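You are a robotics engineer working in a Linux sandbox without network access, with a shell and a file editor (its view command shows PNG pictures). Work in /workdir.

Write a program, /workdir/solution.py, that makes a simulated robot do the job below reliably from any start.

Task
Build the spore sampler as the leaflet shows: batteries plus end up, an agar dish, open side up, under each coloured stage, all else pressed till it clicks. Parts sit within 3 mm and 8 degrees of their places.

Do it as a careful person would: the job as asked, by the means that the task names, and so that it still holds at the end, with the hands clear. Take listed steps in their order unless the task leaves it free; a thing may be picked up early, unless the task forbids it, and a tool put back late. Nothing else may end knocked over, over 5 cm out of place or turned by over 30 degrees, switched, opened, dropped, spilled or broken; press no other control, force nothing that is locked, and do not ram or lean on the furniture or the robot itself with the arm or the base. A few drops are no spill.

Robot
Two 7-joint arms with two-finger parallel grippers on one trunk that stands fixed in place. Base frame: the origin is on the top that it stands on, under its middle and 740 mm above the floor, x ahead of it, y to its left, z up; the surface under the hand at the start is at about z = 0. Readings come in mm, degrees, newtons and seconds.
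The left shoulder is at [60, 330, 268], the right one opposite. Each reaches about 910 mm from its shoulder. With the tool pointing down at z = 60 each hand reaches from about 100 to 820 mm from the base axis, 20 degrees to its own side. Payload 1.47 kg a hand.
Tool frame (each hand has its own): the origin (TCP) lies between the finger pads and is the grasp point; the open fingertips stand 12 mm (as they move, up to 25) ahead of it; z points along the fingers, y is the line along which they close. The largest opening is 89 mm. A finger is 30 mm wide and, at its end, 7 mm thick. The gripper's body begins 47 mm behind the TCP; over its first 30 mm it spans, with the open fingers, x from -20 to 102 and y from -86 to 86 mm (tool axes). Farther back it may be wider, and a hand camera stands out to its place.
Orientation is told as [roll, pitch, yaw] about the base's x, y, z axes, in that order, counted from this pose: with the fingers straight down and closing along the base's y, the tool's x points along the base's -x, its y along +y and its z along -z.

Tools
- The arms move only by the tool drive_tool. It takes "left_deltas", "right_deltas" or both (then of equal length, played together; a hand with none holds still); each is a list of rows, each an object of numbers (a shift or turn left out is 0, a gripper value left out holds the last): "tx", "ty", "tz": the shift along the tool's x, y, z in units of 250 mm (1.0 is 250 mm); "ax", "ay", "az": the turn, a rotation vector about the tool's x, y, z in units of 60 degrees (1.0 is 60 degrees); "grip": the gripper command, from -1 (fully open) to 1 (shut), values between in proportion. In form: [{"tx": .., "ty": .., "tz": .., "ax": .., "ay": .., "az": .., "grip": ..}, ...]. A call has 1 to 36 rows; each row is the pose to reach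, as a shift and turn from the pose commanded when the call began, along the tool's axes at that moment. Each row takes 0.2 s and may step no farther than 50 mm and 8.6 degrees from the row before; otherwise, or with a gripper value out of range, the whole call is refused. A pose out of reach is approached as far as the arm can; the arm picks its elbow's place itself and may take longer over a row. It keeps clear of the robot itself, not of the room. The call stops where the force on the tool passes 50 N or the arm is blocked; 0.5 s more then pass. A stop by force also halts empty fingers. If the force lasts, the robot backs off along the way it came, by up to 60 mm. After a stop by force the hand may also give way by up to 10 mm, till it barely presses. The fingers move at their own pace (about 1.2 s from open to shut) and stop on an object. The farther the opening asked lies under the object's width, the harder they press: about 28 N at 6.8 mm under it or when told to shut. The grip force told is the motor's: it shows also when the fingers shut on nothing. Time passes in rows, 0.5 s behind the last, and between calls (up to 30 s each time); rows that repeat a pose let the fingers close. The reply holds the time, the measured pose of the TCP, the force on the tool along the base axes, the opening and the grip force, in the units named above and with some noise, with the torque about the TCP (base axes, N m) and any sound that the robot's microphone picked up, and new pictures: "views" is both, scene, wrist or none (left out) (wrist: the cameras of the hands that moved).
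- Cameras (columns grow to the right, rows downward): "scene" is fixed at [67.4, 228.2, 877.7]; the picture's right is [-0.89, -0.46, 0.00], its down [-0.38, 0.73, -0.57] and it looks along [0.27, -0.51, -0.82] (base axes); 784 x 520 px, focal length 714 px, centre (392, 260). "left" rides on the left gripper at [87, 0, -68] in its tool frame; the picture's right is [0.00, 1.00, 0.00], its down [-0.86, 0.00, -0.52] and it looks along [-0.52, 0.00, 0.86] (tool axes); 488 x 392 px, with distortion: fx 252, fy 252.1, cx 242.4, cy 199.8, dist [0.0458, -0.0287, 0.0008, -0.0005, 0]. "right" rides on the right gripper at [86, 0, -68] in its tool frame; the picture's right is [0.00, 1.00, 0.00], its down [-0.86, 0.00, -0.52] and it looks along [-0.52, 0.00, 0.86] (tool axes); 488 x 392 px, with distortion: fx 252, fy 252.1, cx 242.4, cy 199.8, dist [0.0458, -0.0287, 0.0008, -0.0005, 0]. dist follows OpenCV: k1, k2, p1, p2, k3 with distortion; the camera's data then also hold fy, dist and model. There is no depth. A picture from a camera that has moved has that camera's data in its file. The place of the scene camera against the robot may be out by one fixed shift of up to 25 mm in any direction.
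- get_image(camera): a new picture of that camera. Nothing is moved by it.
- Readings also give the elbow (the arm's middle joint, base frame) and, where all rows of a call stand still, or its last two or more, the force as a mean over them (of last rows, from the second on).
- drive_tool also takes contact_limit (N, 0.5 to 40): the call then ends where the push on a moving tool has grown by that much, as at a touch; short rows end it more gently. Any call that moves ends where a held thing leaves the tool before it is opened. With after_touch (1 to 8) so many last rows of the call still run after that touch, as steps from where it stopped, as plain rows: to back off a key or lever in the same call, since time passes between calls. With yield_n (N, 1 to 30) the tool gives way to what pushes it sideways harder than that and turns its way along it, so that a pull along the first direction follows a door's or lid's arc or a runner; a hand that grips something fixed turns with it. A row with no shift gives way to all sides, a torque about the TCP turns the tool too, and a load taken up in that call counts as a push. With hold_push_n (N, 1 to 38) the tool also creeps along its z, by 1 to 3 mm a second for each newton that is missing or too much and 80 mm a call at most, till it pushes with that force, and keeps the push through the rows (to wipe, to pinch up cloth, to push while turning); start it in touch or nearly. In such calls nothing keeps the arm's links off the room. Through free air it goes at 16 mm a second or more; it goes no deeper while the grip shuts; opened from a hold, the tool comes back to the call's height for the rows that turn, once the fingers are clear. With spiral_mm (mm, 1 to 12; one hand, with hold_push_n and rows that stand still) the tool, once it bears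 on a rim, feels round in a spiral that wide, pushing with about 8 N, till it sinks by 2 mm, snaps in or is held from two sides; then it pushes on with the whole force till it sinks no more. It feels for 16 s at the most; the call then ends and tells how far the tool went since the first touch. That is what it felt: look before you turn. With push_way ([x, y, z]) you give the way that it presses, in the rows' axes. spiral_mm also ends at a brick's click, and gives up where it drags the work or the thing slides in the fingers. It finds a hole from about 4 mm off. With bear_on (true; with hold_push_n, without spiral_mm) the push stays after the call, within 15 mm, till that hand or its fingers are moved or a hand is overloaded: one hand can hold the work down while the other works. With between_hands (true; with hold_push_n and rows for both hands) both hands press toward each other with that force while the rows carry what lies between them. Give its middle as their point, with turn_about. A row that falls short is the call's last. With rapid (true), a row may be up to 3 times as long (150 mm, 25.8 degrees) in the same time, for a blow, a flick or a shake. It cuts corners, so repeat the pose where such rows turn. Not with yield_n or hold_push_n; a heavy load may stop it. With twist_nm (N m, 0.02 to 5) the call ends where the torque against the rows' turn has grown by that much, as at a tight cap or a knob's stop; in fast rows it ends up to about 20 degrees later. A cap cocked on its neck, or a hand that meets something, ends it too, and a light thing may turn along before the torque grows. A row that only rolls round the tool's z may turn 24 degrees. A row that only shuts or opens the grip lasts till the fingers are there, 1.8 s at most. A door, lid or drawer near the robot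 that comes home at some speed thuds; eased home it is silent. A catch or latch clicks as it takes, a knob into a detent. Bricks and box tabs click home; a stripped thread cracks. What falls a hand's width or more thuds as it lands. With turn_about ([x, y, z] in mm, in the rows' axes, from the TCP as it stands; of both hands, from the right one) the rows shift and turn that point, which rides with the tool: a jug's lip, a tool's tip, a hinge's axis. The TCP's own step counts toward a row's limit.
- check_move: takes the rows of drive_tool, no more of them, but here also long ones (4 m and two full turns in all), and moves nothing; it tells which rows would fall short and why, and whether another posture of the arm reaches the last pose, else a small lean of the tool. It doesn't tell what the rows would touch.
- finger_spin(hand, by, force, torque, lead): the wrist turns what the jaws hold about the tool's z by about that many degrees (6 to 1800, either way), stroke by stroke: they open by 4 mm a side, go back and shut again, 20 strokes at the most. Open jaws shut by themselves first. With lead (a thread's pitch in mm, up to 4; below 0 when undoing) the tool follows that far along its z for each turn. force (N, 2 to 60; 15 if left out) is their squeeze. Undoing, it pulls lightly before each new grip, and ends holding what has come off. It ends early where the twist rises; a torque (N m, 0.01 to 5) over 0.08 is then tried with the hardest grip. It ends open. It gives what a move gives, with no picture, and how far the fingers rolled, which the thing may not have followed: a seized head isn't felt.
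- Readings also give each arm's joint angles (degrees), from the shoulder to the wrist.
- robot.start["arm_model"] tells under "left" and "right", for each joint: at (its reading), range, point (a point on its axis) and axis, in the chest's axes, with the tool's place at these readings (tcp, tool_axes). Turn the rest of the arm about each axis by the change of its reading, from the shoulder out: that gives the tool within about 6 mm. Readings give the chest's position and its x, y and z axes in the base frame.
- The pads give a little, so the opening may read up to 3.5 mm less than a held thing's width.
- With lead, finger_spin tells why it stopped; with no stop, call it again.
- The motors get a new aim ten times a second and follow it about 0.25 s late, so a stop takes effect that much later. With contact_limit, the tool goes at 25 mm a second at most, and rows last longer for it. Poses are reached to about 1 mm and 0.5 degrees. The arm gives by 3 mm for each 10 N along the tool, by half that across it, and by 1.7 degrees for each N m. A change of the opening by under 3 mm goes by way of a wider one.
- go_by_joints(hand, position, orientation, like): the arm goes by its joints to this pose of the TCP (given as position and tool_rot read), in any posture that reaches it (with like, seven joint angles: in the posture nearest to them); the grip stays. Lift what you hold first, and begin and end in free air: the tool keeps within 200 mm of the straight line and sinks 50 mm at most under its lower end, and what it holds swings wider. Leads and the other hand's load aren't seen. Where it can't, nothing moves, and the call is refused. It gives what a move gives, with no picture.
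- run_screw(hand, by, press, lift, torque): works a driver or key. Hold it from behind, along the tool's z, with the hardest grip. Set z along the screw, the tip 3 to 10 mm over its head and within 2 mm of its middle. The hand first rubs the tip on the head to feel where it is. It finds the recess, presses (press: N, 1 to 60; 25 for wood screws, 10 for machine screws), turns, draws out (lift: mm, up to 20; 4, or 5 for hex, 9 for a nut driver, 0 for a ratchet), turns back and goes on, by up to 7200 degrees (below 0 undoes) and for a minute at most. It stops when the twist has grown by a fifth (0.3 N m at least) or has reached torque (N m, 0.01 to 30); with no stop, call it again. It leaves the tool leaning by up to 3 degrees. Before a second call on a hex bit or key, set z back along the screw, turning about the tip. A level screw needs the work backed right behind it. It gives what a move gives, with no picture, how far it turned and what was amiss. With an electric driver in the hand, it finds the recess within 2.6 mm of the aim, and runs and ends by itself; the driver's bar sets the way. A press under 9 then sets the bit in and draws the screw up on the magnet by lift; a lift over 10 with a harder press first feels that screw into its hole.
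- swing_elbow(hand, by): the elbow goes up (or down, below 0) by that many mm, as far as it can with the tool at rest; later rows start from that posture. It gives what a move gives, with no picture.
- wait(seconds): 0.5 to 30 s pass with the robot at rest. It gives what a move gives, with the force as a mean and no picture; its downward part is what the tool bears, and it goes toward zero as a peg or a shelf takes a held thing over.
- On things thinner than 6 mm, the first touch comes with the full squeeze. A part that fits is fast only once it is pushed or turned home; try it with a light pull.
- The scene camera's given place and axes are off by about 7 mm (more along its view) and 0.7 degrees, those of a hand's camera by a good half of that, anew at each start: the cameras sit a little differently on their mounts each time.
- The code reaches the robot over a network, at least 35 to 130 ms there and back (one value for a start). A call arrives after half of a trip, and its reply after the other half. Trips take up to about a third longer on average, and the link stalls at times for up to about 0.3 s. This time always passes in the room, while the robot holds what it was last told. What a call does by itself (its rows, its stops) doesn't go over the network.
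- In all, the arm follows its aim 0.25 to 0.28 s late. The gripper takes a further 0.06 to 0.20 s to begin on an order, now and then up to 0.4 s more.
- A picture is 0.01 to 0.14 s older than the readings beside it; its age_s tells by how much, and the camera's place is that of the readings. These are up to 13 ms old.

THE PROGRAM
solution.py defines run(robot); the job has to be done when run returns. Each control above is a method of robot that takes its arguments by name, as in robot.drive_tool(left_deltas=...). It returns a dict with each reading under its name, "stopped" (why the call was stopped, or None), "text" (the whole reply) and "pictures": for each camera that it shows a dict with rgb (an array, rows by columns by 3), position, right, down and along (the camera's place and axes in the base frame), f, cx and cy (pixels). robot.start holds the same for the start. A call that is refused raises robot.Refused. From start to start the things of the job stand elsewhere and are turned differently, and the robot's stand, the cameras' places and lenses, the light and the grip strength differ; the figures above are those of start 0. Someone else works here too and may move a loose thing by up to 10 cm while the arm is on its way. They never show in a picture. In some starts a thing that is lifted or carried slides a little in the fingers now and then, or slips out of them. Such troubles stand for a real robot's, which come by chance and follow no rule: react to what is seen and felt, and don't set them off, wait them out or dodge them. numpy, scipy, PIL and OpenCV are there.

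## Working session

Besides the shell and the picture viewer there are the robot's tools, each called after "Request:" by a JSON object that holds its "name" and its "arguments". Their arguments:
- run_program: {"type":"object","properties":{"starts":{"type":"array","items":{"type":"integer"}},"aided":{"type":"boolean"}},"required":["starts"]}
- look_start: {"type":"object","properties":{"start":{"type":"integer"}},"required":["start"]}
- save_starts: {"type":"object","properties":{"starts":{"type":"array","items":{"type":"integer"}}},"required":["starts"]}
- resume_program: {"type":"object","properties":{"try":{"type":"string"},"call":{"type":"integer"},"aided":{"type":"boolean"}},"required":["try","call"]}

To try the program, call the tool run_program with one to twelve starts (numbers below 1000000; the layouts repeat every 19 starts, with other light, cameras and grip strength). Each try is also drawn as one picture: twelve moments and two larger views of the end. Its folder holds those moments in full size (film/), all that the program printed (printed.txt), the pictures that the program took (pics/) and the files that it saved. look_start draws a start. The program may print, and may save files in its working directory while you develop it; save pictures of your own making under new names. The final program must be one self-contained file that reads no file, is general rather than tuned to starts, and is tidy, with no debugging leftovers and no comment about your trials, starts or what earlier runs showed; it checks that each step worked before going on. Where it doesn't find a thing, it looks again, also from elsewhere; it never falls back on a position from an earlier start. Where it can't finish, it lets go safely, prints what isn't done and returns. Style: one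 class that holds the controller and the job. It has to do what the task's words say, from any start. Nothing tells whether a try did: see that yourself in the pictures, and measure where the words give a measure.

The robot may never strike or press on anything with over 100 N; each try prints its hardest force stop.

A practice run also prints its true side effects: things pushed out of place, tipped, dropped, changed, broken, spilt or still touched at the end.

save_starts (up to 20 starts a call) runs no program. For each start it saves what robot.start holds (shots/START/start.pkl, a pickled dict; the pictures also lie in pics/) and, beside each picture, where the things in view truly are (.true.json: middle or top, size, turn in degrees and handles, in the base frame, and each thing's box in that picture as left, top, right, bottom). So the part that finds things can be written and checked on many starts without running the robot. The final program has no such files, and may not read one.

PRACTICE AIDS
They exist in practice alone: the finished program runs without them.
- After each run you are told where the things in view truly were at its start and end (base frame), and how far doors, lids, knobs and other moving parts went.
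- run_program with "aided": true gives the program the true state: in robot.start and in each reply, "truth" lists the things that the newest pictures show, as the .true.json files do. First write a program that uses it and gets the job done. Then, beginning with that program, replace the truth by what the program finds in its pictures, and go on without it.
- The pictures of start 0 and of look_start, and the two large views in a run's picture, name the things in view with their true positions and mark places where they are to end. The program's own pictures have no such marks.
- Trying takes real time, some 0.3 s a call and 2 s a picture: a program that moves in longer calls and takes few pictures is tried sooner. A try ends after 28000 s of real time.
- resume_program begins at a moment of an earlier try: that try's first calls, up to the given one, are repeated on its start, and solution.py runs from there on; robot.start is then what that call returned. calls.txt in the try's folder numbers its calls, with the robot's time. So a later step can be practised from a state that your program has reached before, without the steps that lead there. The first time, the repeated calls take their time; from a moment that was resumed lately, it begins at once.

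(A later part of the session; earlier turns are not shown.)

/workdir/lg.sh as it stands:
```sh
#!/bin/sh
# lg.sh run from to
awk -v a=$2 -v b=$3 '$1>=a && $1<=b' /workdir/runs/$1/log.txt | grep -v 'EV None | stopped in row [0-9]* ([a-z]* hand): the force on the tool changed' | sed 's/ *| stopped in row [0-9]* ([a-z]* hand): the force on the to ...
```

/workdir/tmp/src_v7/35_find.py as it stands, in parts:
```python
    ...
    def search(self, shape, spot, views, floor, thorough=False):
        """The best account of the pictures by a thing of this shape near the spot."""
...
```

Request:
{"name": "run_program", "arguments": {"starts": [71,72,73,74,75,76,77,78,79,80,81,82]}}

```text
start 71: the program ran to its end; ended at 992 s after 749 calls; force stops 0; side effects: none; picture: runs/031_start71/film.png
truly, at the start (base frame, mm): sampler base middle [393.0, -80.0, 35.0], turned -90.0 degrees; agar dish middle [252.0, -234.0, 17.0], turned -7.0 degrees; agar dish middle [542.0, -366.0, 13.0], turned -13.0 degrees; agar dish middle [411.0, -296.0, 17.0], turned -18.0 degrees; agar dish middle [297.0, -107.0, 17.0], turned -9.0 degrees; agar dish middle [155.0, -185.0, 8.0], turned -132.0 degrees; sampler battery middle [295.0, -167.0, 34.0], turned 6.0 degrees; sampler battery middle [328.0, -364.0, 34.0], turned -17.0 degrees; purple jet stage middle [303.0, 79.0, 23.0], turned -122.0 degrees; blue jet stage middle [468.0, 205.0, 23.0], turned -90.0 degrees; green jet stage middle [483.0, 115.0, 23.0], turned -90.0 degrees; yellow jet stage middle [211.0, 171.0, 23.0], turned 5.0 degrees; red jet stage middle [292.0, 168.0, 23.0], turned -123.0 degrees; inlet cone middle [203.0, -101.0, 29.0], turned 74.0 degrees; dust cap middle [179.0, 30.0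, 13.0], turned -96.0 degrees; flow meter middle [246.0, -164.0, 47.0], turned 12.0 degrees
truly, at the end (base frame, mm): sampler base middle [393.0, -80.0, 35.0], turned -90.0 degrees; purple jet stage middle [393.0, -75.0, 69.0], turned -137.0 degrees; blue jet stage middle [393.0, -75.0, 91.0], turned -122.0 degrees; green jet stage middle [393.0, -75.0, 113.0], turned -101.0 degrees; yellow jet stage middle [393.0, -75.0, 135.0], turned -25.0 degrees; red jet stage middle [393.0, -75.0, 157.0], turned -153.0 degrees; inlet cone middle [393.0, -75.0, 186.0], turned 108.0 degrees; dust cap middle [393.0, -75.0, 202.0], turned -38.0 degrees; flow meter middle [393.0, -6.0, 80.0], turned -109.0 degrees; battery cover middle [393.0, -146.0, 66.0], turned -90.0 degrees
The spore sampler is built.
749 992s END t 992 net 9 pops 1
103 185s   held v35 battery [376.7, -144.0, 97.5] tilt 0.7 like 0.46 match 0.71  change [0.7, 0.4, 3.5] 0.5 deg
116 203s seek [171.0, -360.6, 16.4] {'cover': 1}
127 222s   found [38, 41] battery cover [173.1, -360.9, 6.1] tilt 9.3 like 0.69 match 0.74  cpu 3
142 244s   held v45 battery cover [395.7, -147.1, 121.1] tilt 25.1 like 0.57 match 0.49  change [10.8, 0.5, 7.0] 25.2 deg
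148 256s   held v46 battery cover [479.0, -227.8, 131.6] tilt 104.1 like 0.57 match 0.49  change [-8.0, -0.6, -7.3] 14.
t 992 calls 749 pics 142 cpu 176 net 9 pops 1

start 72: the program ran to its end; ended at 878 s after 660 calls; force stops 0; side effects: none; picture: runs/031_start72/film.png
truly, at the start (base frame, mm): sampler base middle [393.0, -130.0, 35.0], turned -90.0 degrees; agar dish middle [494.0, -144.0, 17.0], turned 69.0 degrees; agar dish middle [456.0, -292.0, 17.0], turned 159.0 degrees; agar dish middle [200.0, -301.0, 17.0], turned 122.0 degrees; agar dish middle [378.0, -334.0, 17.0], turned 167.0 degrees; sampler battery middle [227.0, -97.0, 34.0], turned 51.0 degrees; sampler battery middle [302.0, -73.0, 34.0], turned -121.0 degrees; purple jet stage middle [380.0, 48.0, 23.0], turned 115.0 degrees; blue jet stage middle [480.0, 89.0, 23.0], turned -61.0 degrees; green jet stage middle [271.0, 151.0, 23.0], turned 57.0 degrees; yellow jet stage middle [380.0, 136.0, 23.0], turned -120.0 degrees; red jet stage middle [175.0, 11.0, 20.0], turned -81.0 degrees; inlet cone middle [167.0, -173.0, 25.0], turned -5.0 degrees; dust cap middle [228.0, -188.0, 17.0], turned -95.0 degrees; flow meter middle [271.0, -179.0, 47.0], turned -94.0 degrees; spore sampler leaflet middle [633.0, -140.0, 133.0], turned -89.0 degrees
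truly, at the end (base frame, mm): sampler base middle [393.0, -130.0, 35.0], turned -90.0 degrees; purple jet stage middle [393.0, -125.0, 69.0], turned 100.0 degrees; blue jet stage middle [393.0, -125.0, 91.0], turned -77.0 degrees; green jet stage middle [393.0, -125.0, 113.0], turned 26.0 degrees; yellow jet stage middle [393.0, -125.0, 135.0], turned -150.0 degrees; red jet stage middle [393.0, -125.0, 157.0], turned -41.0 degrees; inlet cone middle [393.0, -125.0, 186.0], turned 39.0 degrees; dust cap middle [393.0, -125.0, 202.0], turned -86.0 degrees; flow meter middle [393.0, -56.0, 80.0], turned -93.0 degrees; battery cover middle [393.0, -196.0, 66.0], turned -90.0 degrees
The spore sampler is built.
660 878s END t 878 net 9 pops 0
124 226s seek [219.4, -517.0, 10.6] {'cover': 1}
134 240s   found [40, 43] battery cover [204.2, -588.8, 0.0] tilt 0.0 like 0.69 match 0.64  cpu 3
376 525s   held v85 agar dish [390.5, -125.9, 199.8] tilt 1.2 like 0.31 match 0.58  change [-1.9, -0.0, 2.1] 1.2 deg
379 530s   held v86 agar dish [395.3, -123.9, 132.1] tilt 0.7 like 0.31 match 0.58  change [1.9, -0.0, -1.9] 1.0 deg
428 590s travel False left [-39.6, 759.7, 379.8] -> [260.7, -370.0, 123.0] cpu 1.0
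459 631s seek [175.1, 11.3, 18.8] {'
t 878 calls 660 pics 126 cpu 105 net 9 pops 0

start 73: the program ran to its end; ended at 2003 s after 1333 calls; force stops 0; side effects: none; picture: runs/031_start73/film.png
truly, at the start (base frame, mm): sampler base middle [394.0, -218.0, 35.0], turned 80.0 degrees; agar dish middle [437.0, -7.0, 17.0], turned -92.0 degrees; agar dish middle [567.0, -297.0, 8.0], turned -78.0 degrees; agar dish middle [236.0, -441.0, 8.0], turned -80.0 degrees; agar dish middle [151.0, -212.0, 17.0], turned 7.0 degrees; agar dish middle [265.0, -191.0, 17.0], turned -25.0 degrees; sampler battery middle [447.0, 97.0, 34.0], turned -24.0 degrees; sampler battery middle [256.0, 91.0, 34.0], turned -43.0 degrees; purple jet stage middle [345.0, 101.0, 23.0], turned 84.0 degrees; blue jet stage middle [418.0, 255.0, 23.0], turned -90.0 degrees; green jet stage middle [433.0, 165.0, 23.0], turned -90.0 degrees; yellow jet stage middle [328.0, 255.0, 23.0], turned -90.0 degrees; red jet stage middle [233.0, 229.0, 23.0], turned 57.0 degrees; inlet cone middle [125.0, 183.0, 26.0], turned 108.0 degrees; dust cap middle [159.0, 110.0, 17.0], turned -67.0 degrees; flow meter middle [236.0, -364.0, 38.0], turned 104.0 degrees
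truly, at the end (base frame, mm): sampler base middle [394.0, -218.0, 35.0], turned 80.0 degrees; agar dish middle [393.0, -222.0, 107.0], turned -107.0 degrees; purple jet stage middle [394.0, -223.0, 69.0], turned 57.0 degrees; blue jet stage middle [394.0, -223.0, 91.0], turned -133.0 degrees; green jet stage middle [652.0, -464.0, 28.0], turned -38.0 degrees; yellow jet stage middle [638.0, -482.0, 28.0], turned -38.0 degrees; red jet stage middle [625.0, -499.0, 28.0], turned 142.0 degrees; inlet cone middle [607.0, -522.0, 28.0], turned 142.0 degrees; dust cap middle [393.0, -222.0, 116.0], turned -126.0 degrees; flow meter middle [236.0, -364.0, 38.0], turned 104.0 degrees; battery cover middle [405.0, -153.0, 66.0], turned 80.0 degrees; red long-sleeved top middle [403.0, -461.0, 25.0]
110 211s seek [121.4, -56.5, 15.9] {'cover': 1}
119 226s   found [37, 40] battery cover [124.3, -56.4, 5.8] tilt 14.2 like 0.69 match 0.84  cpu 3
138 256s   held v45 battery cover [405.2, -150.9, 48.7] tilt 25.2 like 0.72 match 0.85  change [6.2, 0.1, 14.5] 25.5 deg
205 323s   home battery cover False un 1
206 324s seek [405.4, -153.3, 64.8] {'cover': 1}
215 340s   found [46, 49] battery cover [406.5, -147.6, 62.3] tilt 20.5 like 0.64 match 0.71  cpu 10
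452 638s   EV None | stopped in row 4 (lef
t 2003 calls 1333 pics 206 cpu 364 net 6 pops 8

start 74: the program ran to its end; ended at 926 s after 674 calls; force stops 0; side effects: none; picture: runs/031_start74/film.png
truly, at the start (base frame, mm): sampler base middle [393.0, -130.0, 35.0], turned -90.0 degrees; agar dish middle [264.0, -278.0, 17.0], turned 77.0 degrees; agar dish middle [249.0, -489.0, 8.0], turned 133.0 degrees; agar dish middle [485.0, -64.0, 17.0], turned 61.0 degrees; agar dish middle [304.0, -192.0, 17.0], turned 101.0 degrees; agar dish middle [205.0, -148.0, 17.0], turned 100.0 degrees; sampler battery middle [130.0, -226.0, 25.0], turned 47.0 degrees; sampler battery middle [363.0, -426.0, 34.0], turned 33.0 degrees; purple jet stage middle [563.0, 132.0, 14.0], turned 178.0 degrees; blue jet stage middle [468.0, 155.0, 23.0], turned -90.0 degrees; green jet stage middle [479.0, 47.0, 23.0], turned -109.0 degrees; yellow jet stage middle [315.0, 97.0, 23.0], turned 170.0 degrees; red jet stage middle [190.0, 111.0, 23.0], turned 81.0 degrees; inlet cone middle [191.0, -70.0, 29.0], turned 115.0 degrees; dust cap middle [174.0, 8.0, 8.0], turned -62.0 degrees; flow meter middle [211.0, -238.0, 47.0], turned -119.0 degrees
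truly, at the end (base frame, mm): sampler base middle [393.0, -130.0, 35.0], turned -90.0 degrees; purple jet stage middle [393.0, -125.0, 69.0], turned 163.0 degrees; blue jet stage middle [393.0, -125.0, 91.0], turned -123.0 degrees; green jet stage middle [393.0, -125.0, 113.0], turned -123.0 degrees; yellow jet stage middle [393.0, -125.0, 135.0], turned 154.0 degrees; red jet stage middle [393.0, -125.0, 157.0], turned 51.0 degrees; inlet cone middle [393.0, -125.0, 186.0], turned 85.0 degrees; dust cap middle [392.0, -125.0, 203.0], turned -92.0 degrees; flow meter middle [393.0, -56.0, 80.0], turned 120.0 degrees; battery cover middle [393.0, -196.0, 66.0], turned -90.0 degrees
The spore sampler is built.
674 926s END t 926 net 9 pops 0
110 218s seek [177.4, -349.2, 18.8] {'cover': 1}
123 241s   found [38, 41] battery cover [179.3, -349.1, 7.1] tilt 9.5 like 0.70 match 0.74  cpu 4
138 264s   held v45 battery cover [384.6, -197.1, 139.9] tilt 10.8 like 0.60 match 0.57  change [-10.5, 0.2, 2.4] 10.9 deg
144 275s   held v46 battery cover [450.0, -286.5, 136.7] tilt 105.8 like 0.60 match 0.57  change [17.1, 0.2, 0.3] 15.7 deg
148 280s   held v47 battery cover [450.0, -298.9, 63.8] tilt 90.5 like 0.60 match 0.57  change [2.1, -0.2, 
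t 926 calls 674 pics 140 cpu 159 net 9 pops 0

start 75: the program ran to its end; ended at 1723 s after 950 calls; force stops 0; side effects: sp flow on the floor; picture: runs/031_start75/film.png
truly, at the start (base frame, mm): sampler base middle [393.0, -80.0, 35.0], turned -90.0 degrees; agar dish middle [426.0, -229.0, 17.0], turned -87.0 degrees; agar dish middle [477.0, -351.0, 17.0], turned 28.0 degrees; agar dish middle [495.0, 9.0, 17.0], turned -85.0 degrees; agar dish middle [579.0, -368.0, 8.0], turned 147.0 degrees; agar dish middle [414.0, -340.0, 17.0], turned 75.0 degrees; sampler battery middle [401.0, -287.0, 34.0], turned 83.0 degrees; sampler battery middle [354.0, -445.0, 25.0], turned -12.0 degrees; blue jet stage middle [388.0, 92.0, 23.0], turned -122.0 degrees; green jet stage middle [590.0, 191.0, 14.0], turned 30.0 degrees; yellow jet stage middle [378.0, 205.0, 23.0], turned -90.0 degrees; inlet cone middle [173.0, -24.0, 26.0], turned 168.0 degrees; flow meter middle [203.0, -202.0, 47.0], turned 106.0 degrees; battery cover middle [208.0, -353.0, 20.0], turned 82.0 degrees; spore sampler parts board middle [358.0, -80.0, 13.0], turned -90.0 degrees; spore sampler leaflet middle [629.0, -80.0, 133.0], turned -90.0 degrees
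truly, at the end (base frame, mm): sampler base middle [393.0, -80.0, 35.0], turned -90.0 degrees; agar dish middle [393.0, -76.0, 130.0], turned 73.0 degrees; purple jet stage middle [393.0, -75.0, 69.0], turned 149.0 degrees; blue jet stage middle [393.0, -75.0, 92.0], turned -139.0 degrees; green jet stage middle [393.0, -75.0, 114.0], turned -1.0 degrees; battery cover middle [393.0, -146.0, 66.0], turned 90.0 degrees
Not fitted: flow meter
950 1722s END t 1722 net 5 pops 9
241 383s seek [387.4, 92.5, 22.2] {'blue': 1}
251 396s   found [62, 65] blue stage [457.7, 108.0, 9.0] tilt 0.0 like 0.62 match 0.74  cpu 1
441 640s   EV pop | None w 48.5
457 667s   EV snap, snap | None w 56.1
468 679s   pushed purple stage right lean 45 un 1
486 704s   pushed blue stage right lean 45 un 1
492 714s   EV pop | None w 56.1
498 722s   pushed purple stage right lean 45 un 1
511 741s   EV pop | None w 55.3
519 750s   pushed yellow stage right lean 0 un 2
532 769s   pushed green stag
t 1722 calls 950 pics 215 cpu 434 net 5 pops 9

start 76: the program ran to its end; ended at 851 s after 586 calls; force stops 0; side effects: none; picture: runs/031_start76/film.png
truly, at the start (base frame, mm): sampler base middle [415.0, -246.0, 35.0], turned 105.0 degrees; agar dish middle [304.0, -667.0, 8.0], turned -94.0 degrees; agar dish middle [277.0, -560.0, 17.0], turned -68.0 degrees; agar dish middle [271.0, -448.0, 17.0], turned 136.0 degrees; agar dish middle [134.0, -471.0, 8.0], turned 177.0 degrees; agar dish middle [421.0, -553.0, 17.0], turned 146.0 degrees; sampler battery middle [422.0, -484.0, 34.0], turned 113.0 degrees; sampler battery middle [201.0, -633.0, 25.0], turned 164.0 degrees; purple jet stage middle [207.0, -122.0, 23.0], turned 20.0 degrees; blue jet stage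 middle [563.0, 0.0, 14.0], turned -13.0 degrees; green jet stage middle [483.0, -85.0, 23.0], turned -90.0 degrees; yellow jet stage middle [378.0, 5.0, 23.0], turned -90.0 degrees; red jet stage middle [294.0, -77.0, 23.0], turned 59.0 degrees; inlet cone middle [276.0, -213.0, 29.0], turned -127.0 degrees; dust cap middle [446.0, -415.0, 17.0], turned 3.0 degrees; battery cover middle [171.0, -388.0, 17.0], turned 137.0 degrees
truly, at the end (base frame, mm): sampler base middle [415.0, -246.0, 35.0], turned 105.0 degrees; purple jet stage middle [416.0, -251.0, 69.0], turned 35.0 degrees; blue jet stage middle [416.0, -251.0, 91.0], turned -28.0 degrees; green jet stage middle [416.0, -251.0, 113.0], turned -106.0 degrees; yellow jet stage middle [416.0, -251.0, 135.0], turned -121.0 degrees; red jet stage middle [416.0, -251.0, 157.0], turned 26.0 degrees; inlet cone middle [416.0, -251.0, 186.0], turned -142.0 degrees; dust cap middle [416.0, -251.0, 203.0], turned 37.0 degrees; flow meter middle [434.0, -317.0, 80.0], turned 56.0 degrees; battery cover middle [397.0, -182.0, 66.0], turned -74.0 degrees
The spore sampler is built.
586 851s END t 851 net 9 pops 0
108 219s seek [171.2, -387.8, 17.3] {'cover': 1}
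117 232s   found [37, 40] battery cover [172.9, -387.9, 6.4] tilt 8.6 like 0.67 match 0.71  cpu 3
130 255s   held v44 battery cover [397.4, -180.2, 129.2] tilt 16.7 like 0.71 match 0.71  change [5.0, 0.1, 2.9] 16.9 deg
228 405s   EV None | stopped in row 1 (right hand): the held thing left the tool; the commanded pose is now the measured one w 0.1
229 406s seek [422.2, -553.5, 89.6] {'dish': 1}
238 418s   found [60, 63] agar dish [423.2, -562.8, 9
t 851 calls 586 pics 123 cpu 106 net 9 pops 0

start 77: the program ran to its end; ended at 992 s after 740 calls; force stops 0; side effects: none; picture: runs/031_start77/film.png
truly, at the start (base frame, mm): sampler base middle [393.0, -130.0, 35.0], turned -90.0 degrees; agar dish middle [484.0, -94.0, 17.0], turned 66.0 degrees; agar dish middle [490.0, -202.0, 17.0], turned -60.0 degrees; agar dish middle [341.0, -273.0, 17.0], turned -177.0 degrees; agar dish middle [269.0, -496.0, 8.0], turned -80.0 degrees; agar dish middle [175.0, -333.0, 13.0], turned 9.0 degrees; sampler battery middle [447.0, -374.0, 34.0], turned 104.0 degrees; sampler battery middle [311.0, -34.0, 34.0], turned -147.0 degrees; purple jet stage middle [181.0, -135.0, 21.0], turned -151.0 degrees; blue jet stage middle [473.0, 146.0, 23.0], turned -52.0 degrees; green jet stage middle [471.0, 20.0, 23.0], turned -154.0 degrees; yellow jet stage middle [361.0, 118.0, 23.0], turned -167.0 degrees; red jet stage middle [248.0, 114.0, 23.0], turned 8.0 degrees; inlet cone middle [197.0, -15.0, 29.0], turned -91.0 degrees; dust cap middle [367.0, 49.0, 17.0], turned -176.0 degrees; flow meter middle [373.0, -366.0, 47.0], turned -59.0 degrees
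truly, at the end (base frame, mm): sampler base middle [393.0, -130.0, 35.0], turned -90.0 degrees; purple jet stage middle [393.0, -125.0, 69.0], turned -105.0 degrees; blue jet stage middle [393.0, -125.0, 91.0], turned -83.0 degrees; green jet stage middle [393.0, -125.0, 113.0], turned -170.0 degrees; yellow jet stage middle [393.0, -125.0, 135.0], turned 162.0 degrees; red jet stage middle [393.0, -125.0, 157.0], turned -24.0 degrees; inlet cone middle [393.0, -125.0, 186.0], turned -119.0 degrees; dust cap middle [393.0, -125.0, 203.0], turned 168.0 degrees; flow meter middle [393.0, -56.0, 80.0], turned 2.0 degrees; battery cover middle [393.0, -196.0, 66.0], turned 90.0 degrees
The spore sampler is built.
740 992s END t 992 net 9 pops 1
61 111s survey base [392.4, -129.9, 9.2] yaw -90 match 0.96 missing {} cpu 46
69 154s seek [446.4, -374.3, 33.9] {'battery': 1}
79 167s   found [28, 31] battery [481.4, -283.7, 9.0] tilt 0.0 like 0.59 match 0.79  cpu 2
79 167s seek [481.4, -283.7, 33.9] {'battery': 1}
87 178s   found [32, 35] battery [481.2, -283.4, 9.0] tilt 0.0 like 0.56 match 0.75  cpu 2
139 248s seek [179.7, -420.0, 18.5] {'cover': 1}
148 262s   found [48, 51] battery cover [182.2, -420.5, 8.9] tilt 10.2 like 0.71 match 0.65
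t 992 calls 740 pics 150 cpu 125 net 9 pops 1

start 78: the program ran to its end; ended at 938 s after 657 calls; force stops 0; side effects: none; picture: runs/031_start78/film.png
truly, at the start (base frame, mm): sampler base middle [393.0, -80.0, 35.0], turned -90.0 degrees; agar dish middle [493.0, -213.0, 17.0], turned -157.0 degrees; agar dish middle [494.0, -305.0, 17.0], turned 31.0 degrees; agar dish middle [157.0, -78.0, 8.0], turned -65.0 degrees; agar dish middle [302.0, -75.0, 17.0], turned 19.0 degrees; agar dish middle [127.0, -252.0, 8.0], turned -121.0 degrees; sampler battery middle [334.0, -339.0, 34.0], turned 29.0 degrees; sampler battery middle [418.0, -253.0, 34.0], turned -40.0 degrees; purple jet stage middle [364.0, 116.0, 23.0], turned 136.0 degrees; blue jet stage middle [468.0, 205.0, 23.0], turned -90.0 degrees; green jet stage middle [483.0, 115.0, 23.0], turned -90.0 degrees; yellow jet stage middle [253.0, -8.0, 23.0], turned 178.0 degrees; red jet stage middle [212.0, 194.0, 23.0], turned -116.0 degrees; inlet cone middle [177.0, 110.0, 27.0], turned -84.0 degrees; dust cap middle [479.0, -34.0, 17.0], turned -66.0 degrees; flow meter middle [475.0, -112.0, 47.0], turned -107.0 degrees
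truly, at the end (base frame, mm): sampler base middle [392.0, -80.0, 35.0], turned -91.0 degrees; agar dish middle [392.0, -76.0, 151.0], turned -91.0 degrees; purple jet stage middle [392.0, -75.0, 69.0], turned 135.0 degrees; blue jet stage middle [392.0, -75.0, 91.0], turned -119.0 degrees; green jet stage middle [392.0, -75.0, 113.0], turned -117.0 degrees; yellow jet stage middle [392.0, -75.0, 135.0], turned 146.0 degrees; red jet stage middle [392.0, -75.0, 157.0], turned -147.0 degrees; inlet cone middle [392.0, -75.0, 186.0], turned -142.0 degrees; dust cap middle [392.0, -75.0, 203.0], turned -69.0 degrees; flow meter middle [393.0, -6.0, 80.0], turned 12.0 degrees; battery cover middle [391.0, -146.0, 66.0], turned -91.0 degrees
The spore sampler is built.
656 938s END t 938 net 9 pops 1
85 191s   fell short [-1.4, 0.4, -31.3]  turn about the tool's z of: [70.0, -340.0]
the left tool went since the first touch: [-2.
121 236s seek [331.7, -257.6, 19.6] {'cover': 1}
133 257s   found [40, 43] battery cover [271.5, -245.5, 9.0] tilt 0.0 like 0.73 match 0.63  cpu 3
323 505s   EV None | stopped in row 5 (left hand): the held thing left the tool; the commanded pose is now the measured one w 0.0
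324 506s seek [484.0, 113.5, 88.5] {'green': 1}
333 521s   found [80, 83] green stage [483.5
t 938 calls 656 pics 130 cpu 104 net 9 pops 1

start 79: the program ran to its end; ended at 861 s after 665 calls; force stops 0; side effects: none; picture: runs/031_start79/film.png
truly, at the start (base frame, mm): sampler base middle [393.0, 20.0, 35.0], turned -90.0 degrees; agar dish middle [296.0, -174.0, 17.0], turned 6.0 degrees; agar dish middle [288.0, -111.0, 17.0], turned 89.0 degrees; agar dish middle [165.0, -244.0, 8.0], turned -160.0 degrees; agar dish middle [243.0, -237.0, 17.0], turned -44.0 degrees; agar dish middle [129.0, 63.0, 8.0], turned 178.0 degrees; sampler battery middle [504.0, 98.0, 34.0], turned 168.0 degrees; sampler battery middle [381.0, -150.0, 34.0], turned -109.0 degrees; purple jet stage middle [402.0, 195.0, 23.0], turned -18.0 degrees; blue jet stage middle [272.0, 173.0, 23.0], turned 24.0 degrees; green jet stage middle [483.0, 215.0, 23.0], turned -90.0 degrees; yellow jet stage middle [172.0, 187.0, 19.0], turned -68.0 degrees; red jet stage middle [391.0, 304.0, 23.0], turned 159.0 degrees; inlet cone middle [552.0, 307.0, 25.0], turned 163.0 degrees; dust cap middle [241.0, -30.0, 17.0], turned -121.0 degrees; flow meter middle [295.0, 39.0, 47.0], turned -15.0 degrees
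truly, at the end (base frame, mm): sampler base middle [393.0, 20.0, 35.0], turned -90.0 degrees; purple jet stage middle [393.0, 25.0, 69.0], turned -4.0 degrees; blue jet stage middle [393.0, 25.0, 91.0], turned -7.0 degrees; green jet stage middle [393.0, 25.0, 113.0], turned -120.0 degrees; yellow jet stage middle [393.0, 25.0, 135.0], turned -117.0 degrees; red jet stage middle [393.0, 25.0, 157.0], turned 115.0 degrees; inlet cone middle [393.0, 25.0, 186.0], turned 118.0 degrees; dust cap middle [393.0, 25.0, 203.0], turned -101.0 degrees; flow meter middle [393.0, 94.0, 80.0], turned 1.0 degrees; battery cover middle [393.0, -46.0, 66.0], turned -90.0 degrees
The spore sampler is built.
665 862s END t 862 net 9 pops 0
112 204s seek [181.7, -136.3, 18.5] {'cover': 1}
121 218s   found [38, 41] battery cover [184.1, -136.5, 9.0] tilt 10.8 like 0.72 match 0.87  cpu 4
291 414s seek [129.0, 63.2, 7.5] {'dish': 1}
301 427s   found [71, 74] agar dish [66.6, 119.4, 0.0] tilt 0.0 like 0.79 match 0.83  cpu 1
374 516s seek [66.6, 119.4, 7.5] {'dish': 1}
379 524s travel False left [74.3, 109.1, 161.6] -> [78.3, 117.7, 161.7] cpu 0.6
379 524s travel False left [74.3, 109.1, 161.6] -> [-4.3, 129.7, 142.9] cpu 0.7
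383 532s  
t 862 calls 665 pics 134 cpu 110 net 9 pops 0

start 80: the program ran to its end; ended at 925 s after 698 calls; force stops 0; side effects: none; picture: runs/031_start80/film.png
truly, at the start (base frame, mm): sampler base middle [393.0, 20.0, 35.0], turned -90.0 degrees; agar dish middle [543.0, -246.0, 12.0], turned -145.0 degrees; agar dish middle [370.0, -273.0, 17.0], turned 179.0 degrees; agar dish middle [373.0, -118.0, 17.0], turned -4.0 degrees; agar dish middle [225.0, -41.0, 17.0], turned -163.0 degrees; agar dish middle [302.0, -18.0, 17.0], turned 169.0 degrees; sampler battery middle [217.0, -194.0, 34.0], turned -13.0 degrees; sampler battery middle [189.0, -322.0, 13.0], turned 179.0 degrees; purple jet stage middle [385.0, 193.0, 23.0], turned -135.0 degrees; blue jet stage middle [468.0, 305.0, 23.0], turned -90.0 degrees; green jet stage middle [483.0, 215.0, 23.0], turned -90.0 degrees; yellow jet stage middle [378.0, 305.0, 23.0], turned -90.0 degrees; red jet stage middle [143.0, 153.0, 14.0], turned 98.0 degrees; inlet cone middle [242.0, 84.0, 29.0], turned -14.0 degrees; dust cap middle [248.0, -103.0, 17.0], turned -92.0 degrees; flow meter middle [325.0, -246.0, 47.0], turned 57.0 degrees
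truly, at the end (base frame, mm): sampler base middle [393.0, 20.0, 35.0], turned -90.0 degrees; purple jet stage middle [393.0, 25.0, 69.0], turned -122.0 degrees; blue jet stage middle [393.0, 25.0, 91.0], turned -134.0 degrees; green jet stage middle [393.0, 25.0, 113.0], turned -123.0 degrees; yellow jet stage middle [393.0, 25.0, 135.0], turned -134.0 degrees; red jet stage middle [393.0, 25.0, 157.0], turned 56.0 degrees; inlet cone middle [393.0, 25.0, 186.0], turned -25.0 degrees; dust cap middle [393.0, 25.0, 203.0], turned -92.0 degrees; flow meter middle [393.0, 94.0, 80.0], turned -124.0 degrees; battery cover middle [393.0, -46.0, 66.0], turned -90.0 degrees
The spore sampler is built.
698 924s END t 924 net 9 pops 0
84 172s seek [189.9, -321.9, 12.1] {'battery': 1}
94 190s   found [32, 35] battery [190.3, -296.4, 12.7] tilt 90.6 like 0.54 match 0.73  cpu 6
94 190s plan battery [190.3, -296.4, 12.7] tilt 91 right cost 32.0 lean 90/45 w 50 open 62 seat False cpu 3.2
117 232s plan battery [215.5, -220.3, 21.9] tilt 90 left cost 23.0 lean 60/31 w 26 open 38 seat False cpu 1.7
138 264s   held v44 battery [236.9, -225.5, 85.3] tilt 5.8 like 0.30 match 0.66  change [-0.4, -0.0, 7.6] 6.0 deg
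463 642s seek [544.5, -
t 924 calls 698 pics 146 cpu 143 net 9 pops 0

start 81: the program ran to its end; ended at 1125 s after 847 calls; force stops 0; side effects: none; picture: runs/031_start81/film.png
truly, at the start (base frame, mm): sampler base middle [394.0, -87.0, 35.0], turned -166.0 degrees; agar dish middle [328.0, 25.0, 17.0], turned -32.0 degrees; agar dish middle [374.0, -238.0, 17.0], turned -36.0 degrees; agar dish middle [385.0, -307.0, 17.0], turned 129.0 degrees; agar dish middle [302.0, -363.0, 12.0], turned -171.0 degrees; agar dish middle [173.0, -257.0, 12.0], turned 146.0 degrees; sampler battery middle [313.0, -251.0, 34.0], turned 178.0 degrees; sampler battery middle [571.0, -301.0, 13.0], turned -99.0 degrees; purple jet stage middle [417.0, 81.0, 23.0], turned 40.0 degrees; blue jet stage middle [505.0, 246.0, 23.0], turned 85.0 degrees; green jet stage middle [483.0, 165.0, 23.0], turned -90.0 degrees; yellow jet stage middle [383.0, 174.0, 23.0], turned -33.0 degrees; red jet stage middle [178.0, 55.0, 20.0], turned -159.0 degrees; inlet cone middle [218.0, 156.0, 29.0], turned -109.0 degrees; dust cap middle [215.0, -186.0, 17.0], turned 45.0 degrees; flow meter middle [307.0, 96.0, 47.0], turned -144.0 degrees
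truly, at the end (base frame, mm): sampler base middle [394.0, -87.0, 35.0], turned -166.0 degrees; purple jet stage middle [399.0, -86.0, 69.0], turned 69.0 degrees; blue jet stage middle [399.0, -86.0, 91.0], turned 39.0 degrees; green jet stage middle [399.0, -86.0, 113.0], turned -104.0 degrees; yellow jet stage middle [399.0, -86.0, 135.0], turned -65.0 degrees; red jet stage middle [399.0, -86.0, 157.0], turned 133.0 degrees; inlet cone middle [399.0, -86.0, 186.0], turned -139.0 degrees; dust cap middle [399.0, -86.0, 202.0], turned 68.0 degrees; flow meter middle [466.0, -69.0, 80.0], turned -7.0 degrees; battery cover middle [330.0, -103.0, 66.0], turned -166.0 degrees
The spore sampler is built.
847 1125s END t 1125 net 9 pops 3
85 168s seek [570.9, -302.1, 12.7] {'battery': 1}
96 187s   found [32, 35] battery [546.2, -298.4, 13.5] tilt 92.7 like 0.55 match 0.73  cpu 4
96 187s plan battery [546.2, -298.4, 13.5] tilt 93 right cost 13.9 lean 90/3 w 50 open 62 seat False cpu 4.2
126 231s plan battery [452.4, -300.5, 21.9] tilt 90 right cost 21.0 lean 45/45 w 26 open 38 seat False cpu 2.3
144 252s   held v44 battery [478.2, -294.5, 83.6] tilt 7.9 like 0.25 match 0.69  change [1.3, -0.2, 7.6] 8.0 deg
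156 273s seek [477.3, -3
t 1125 calls 847 pics 159 cpu 171 net 9 pops 3

start 82: the program ran to its end; ended at 1372 s after 1049 calls; force stops 0; side effects: none; picture: runs/031_start82/film.png
truly, at the start (base frame, mm): sampler base middle [393.0, -130.0, 35.0], turned -90.0 degrees; agar dish middle [296.0, -406.0, 17.0], turned -113.0 degrees; agar dish middle [418.0, -413.0, 17.0], turned -26.0 degrees; agar dish middle [485.0, -182.0, 17.0], turned -149.0 degrees; agar dish middle [225.0, -342.0, 17.0], turned 172.0 degrees; agar dish middle [123.0, -79.0, 8.0], turned -96.0 degrees; sampler battery middle [303.0, -139.0, 34.0], turned 102.0 degrees; sampler battery middle [258.0, 6.0, 34.0], turned 144.0 degrees; purple jet stage middle [280.0, -202.0, 23.0], turned 75.0 degrees; blue jet stage middle [536.0, 156.0, 21.0], turned -172.0 degrees; green jet stage middle [487.0, 28.0, 23.0], turned -176.0 degrees; yellow jet stage middle [197.0, 117.0, 23.0], turned -97.0 degrees; red jet stage middle [366.0, 26.0, 23.0], turned -27.0 degrees; inlet cone middle [165.0, -210.0, 25.0], turned 104.0 degrees; dust cap middle [381.0, 94.0, 17.0], turned 164.0 degrees; flow meter middle [304.0, -298.0, 47.0], turned 136.0 degrees
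truly, at the end (base frame, mm): sampler base middle [393.0, -130.0, 35.0], turned -90.0 degrees; agar dish middle [394.0, -125.0, 151.0], turned -57.0 degrees; purple jet stage middle [393.0, -125.0, 69.0], turned 89.0 degrees; blue jet stage middle [393.0, -125.0, 91.0], turned 141.0 degrees; green jet stage middle [393.0, -125.0, 113.0], turned 173.0 degrees; yellow jet stage middle [393.0, -125.0, 135.0], turned -140.0 degrees; red jet stage middle [508.0, -12.0, 23.0], turned -149.0 degrees; inlet cone middle [508.0, -12.0, 51.0], turned 30.0 degrees; dust cap middle [327.0, -139.0, 22.0], turned -172.0 degrees; flow meter middle [393.0, -56.0, 80.0], turned 35.0 degrees; battery cover middle [393.0, -196.0, 66.0], turned -90.0 degrees
Joints that didn't click: 2
1049 1372s END t 1372 net 7 pops 16
113 205s seek [181.9, -438.5, 19.1] {'cover': 1}
124 224s   found [38, 41] battery cover [180.5, -448.2, 7.1] tilt 8.7 like 0.73 match 0.80  cpu 4
252 389s seek [535.3, 155.6, 19.6] {'blue': 1}
263 406s   found [64, 67] blue stage [531.5, 155.7, 7.5] tilt 17.6 like 0.61 match 0.63  cpu 2
486 662s seek [163.8, -210.5, 25.4] {'cone': 1}
495 675s   found [106, 109] inlet cone [167.2, -210.6, 5.0] tilt 10.7 like 0.59 match 0.78  cpu 1
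549 750s   held v118 dust cap [394.4, -124.8, 272.1] tilt 4.1 lik
t 1372 calls 1049 pics 133 cpu 143 net 7 pops 16
```

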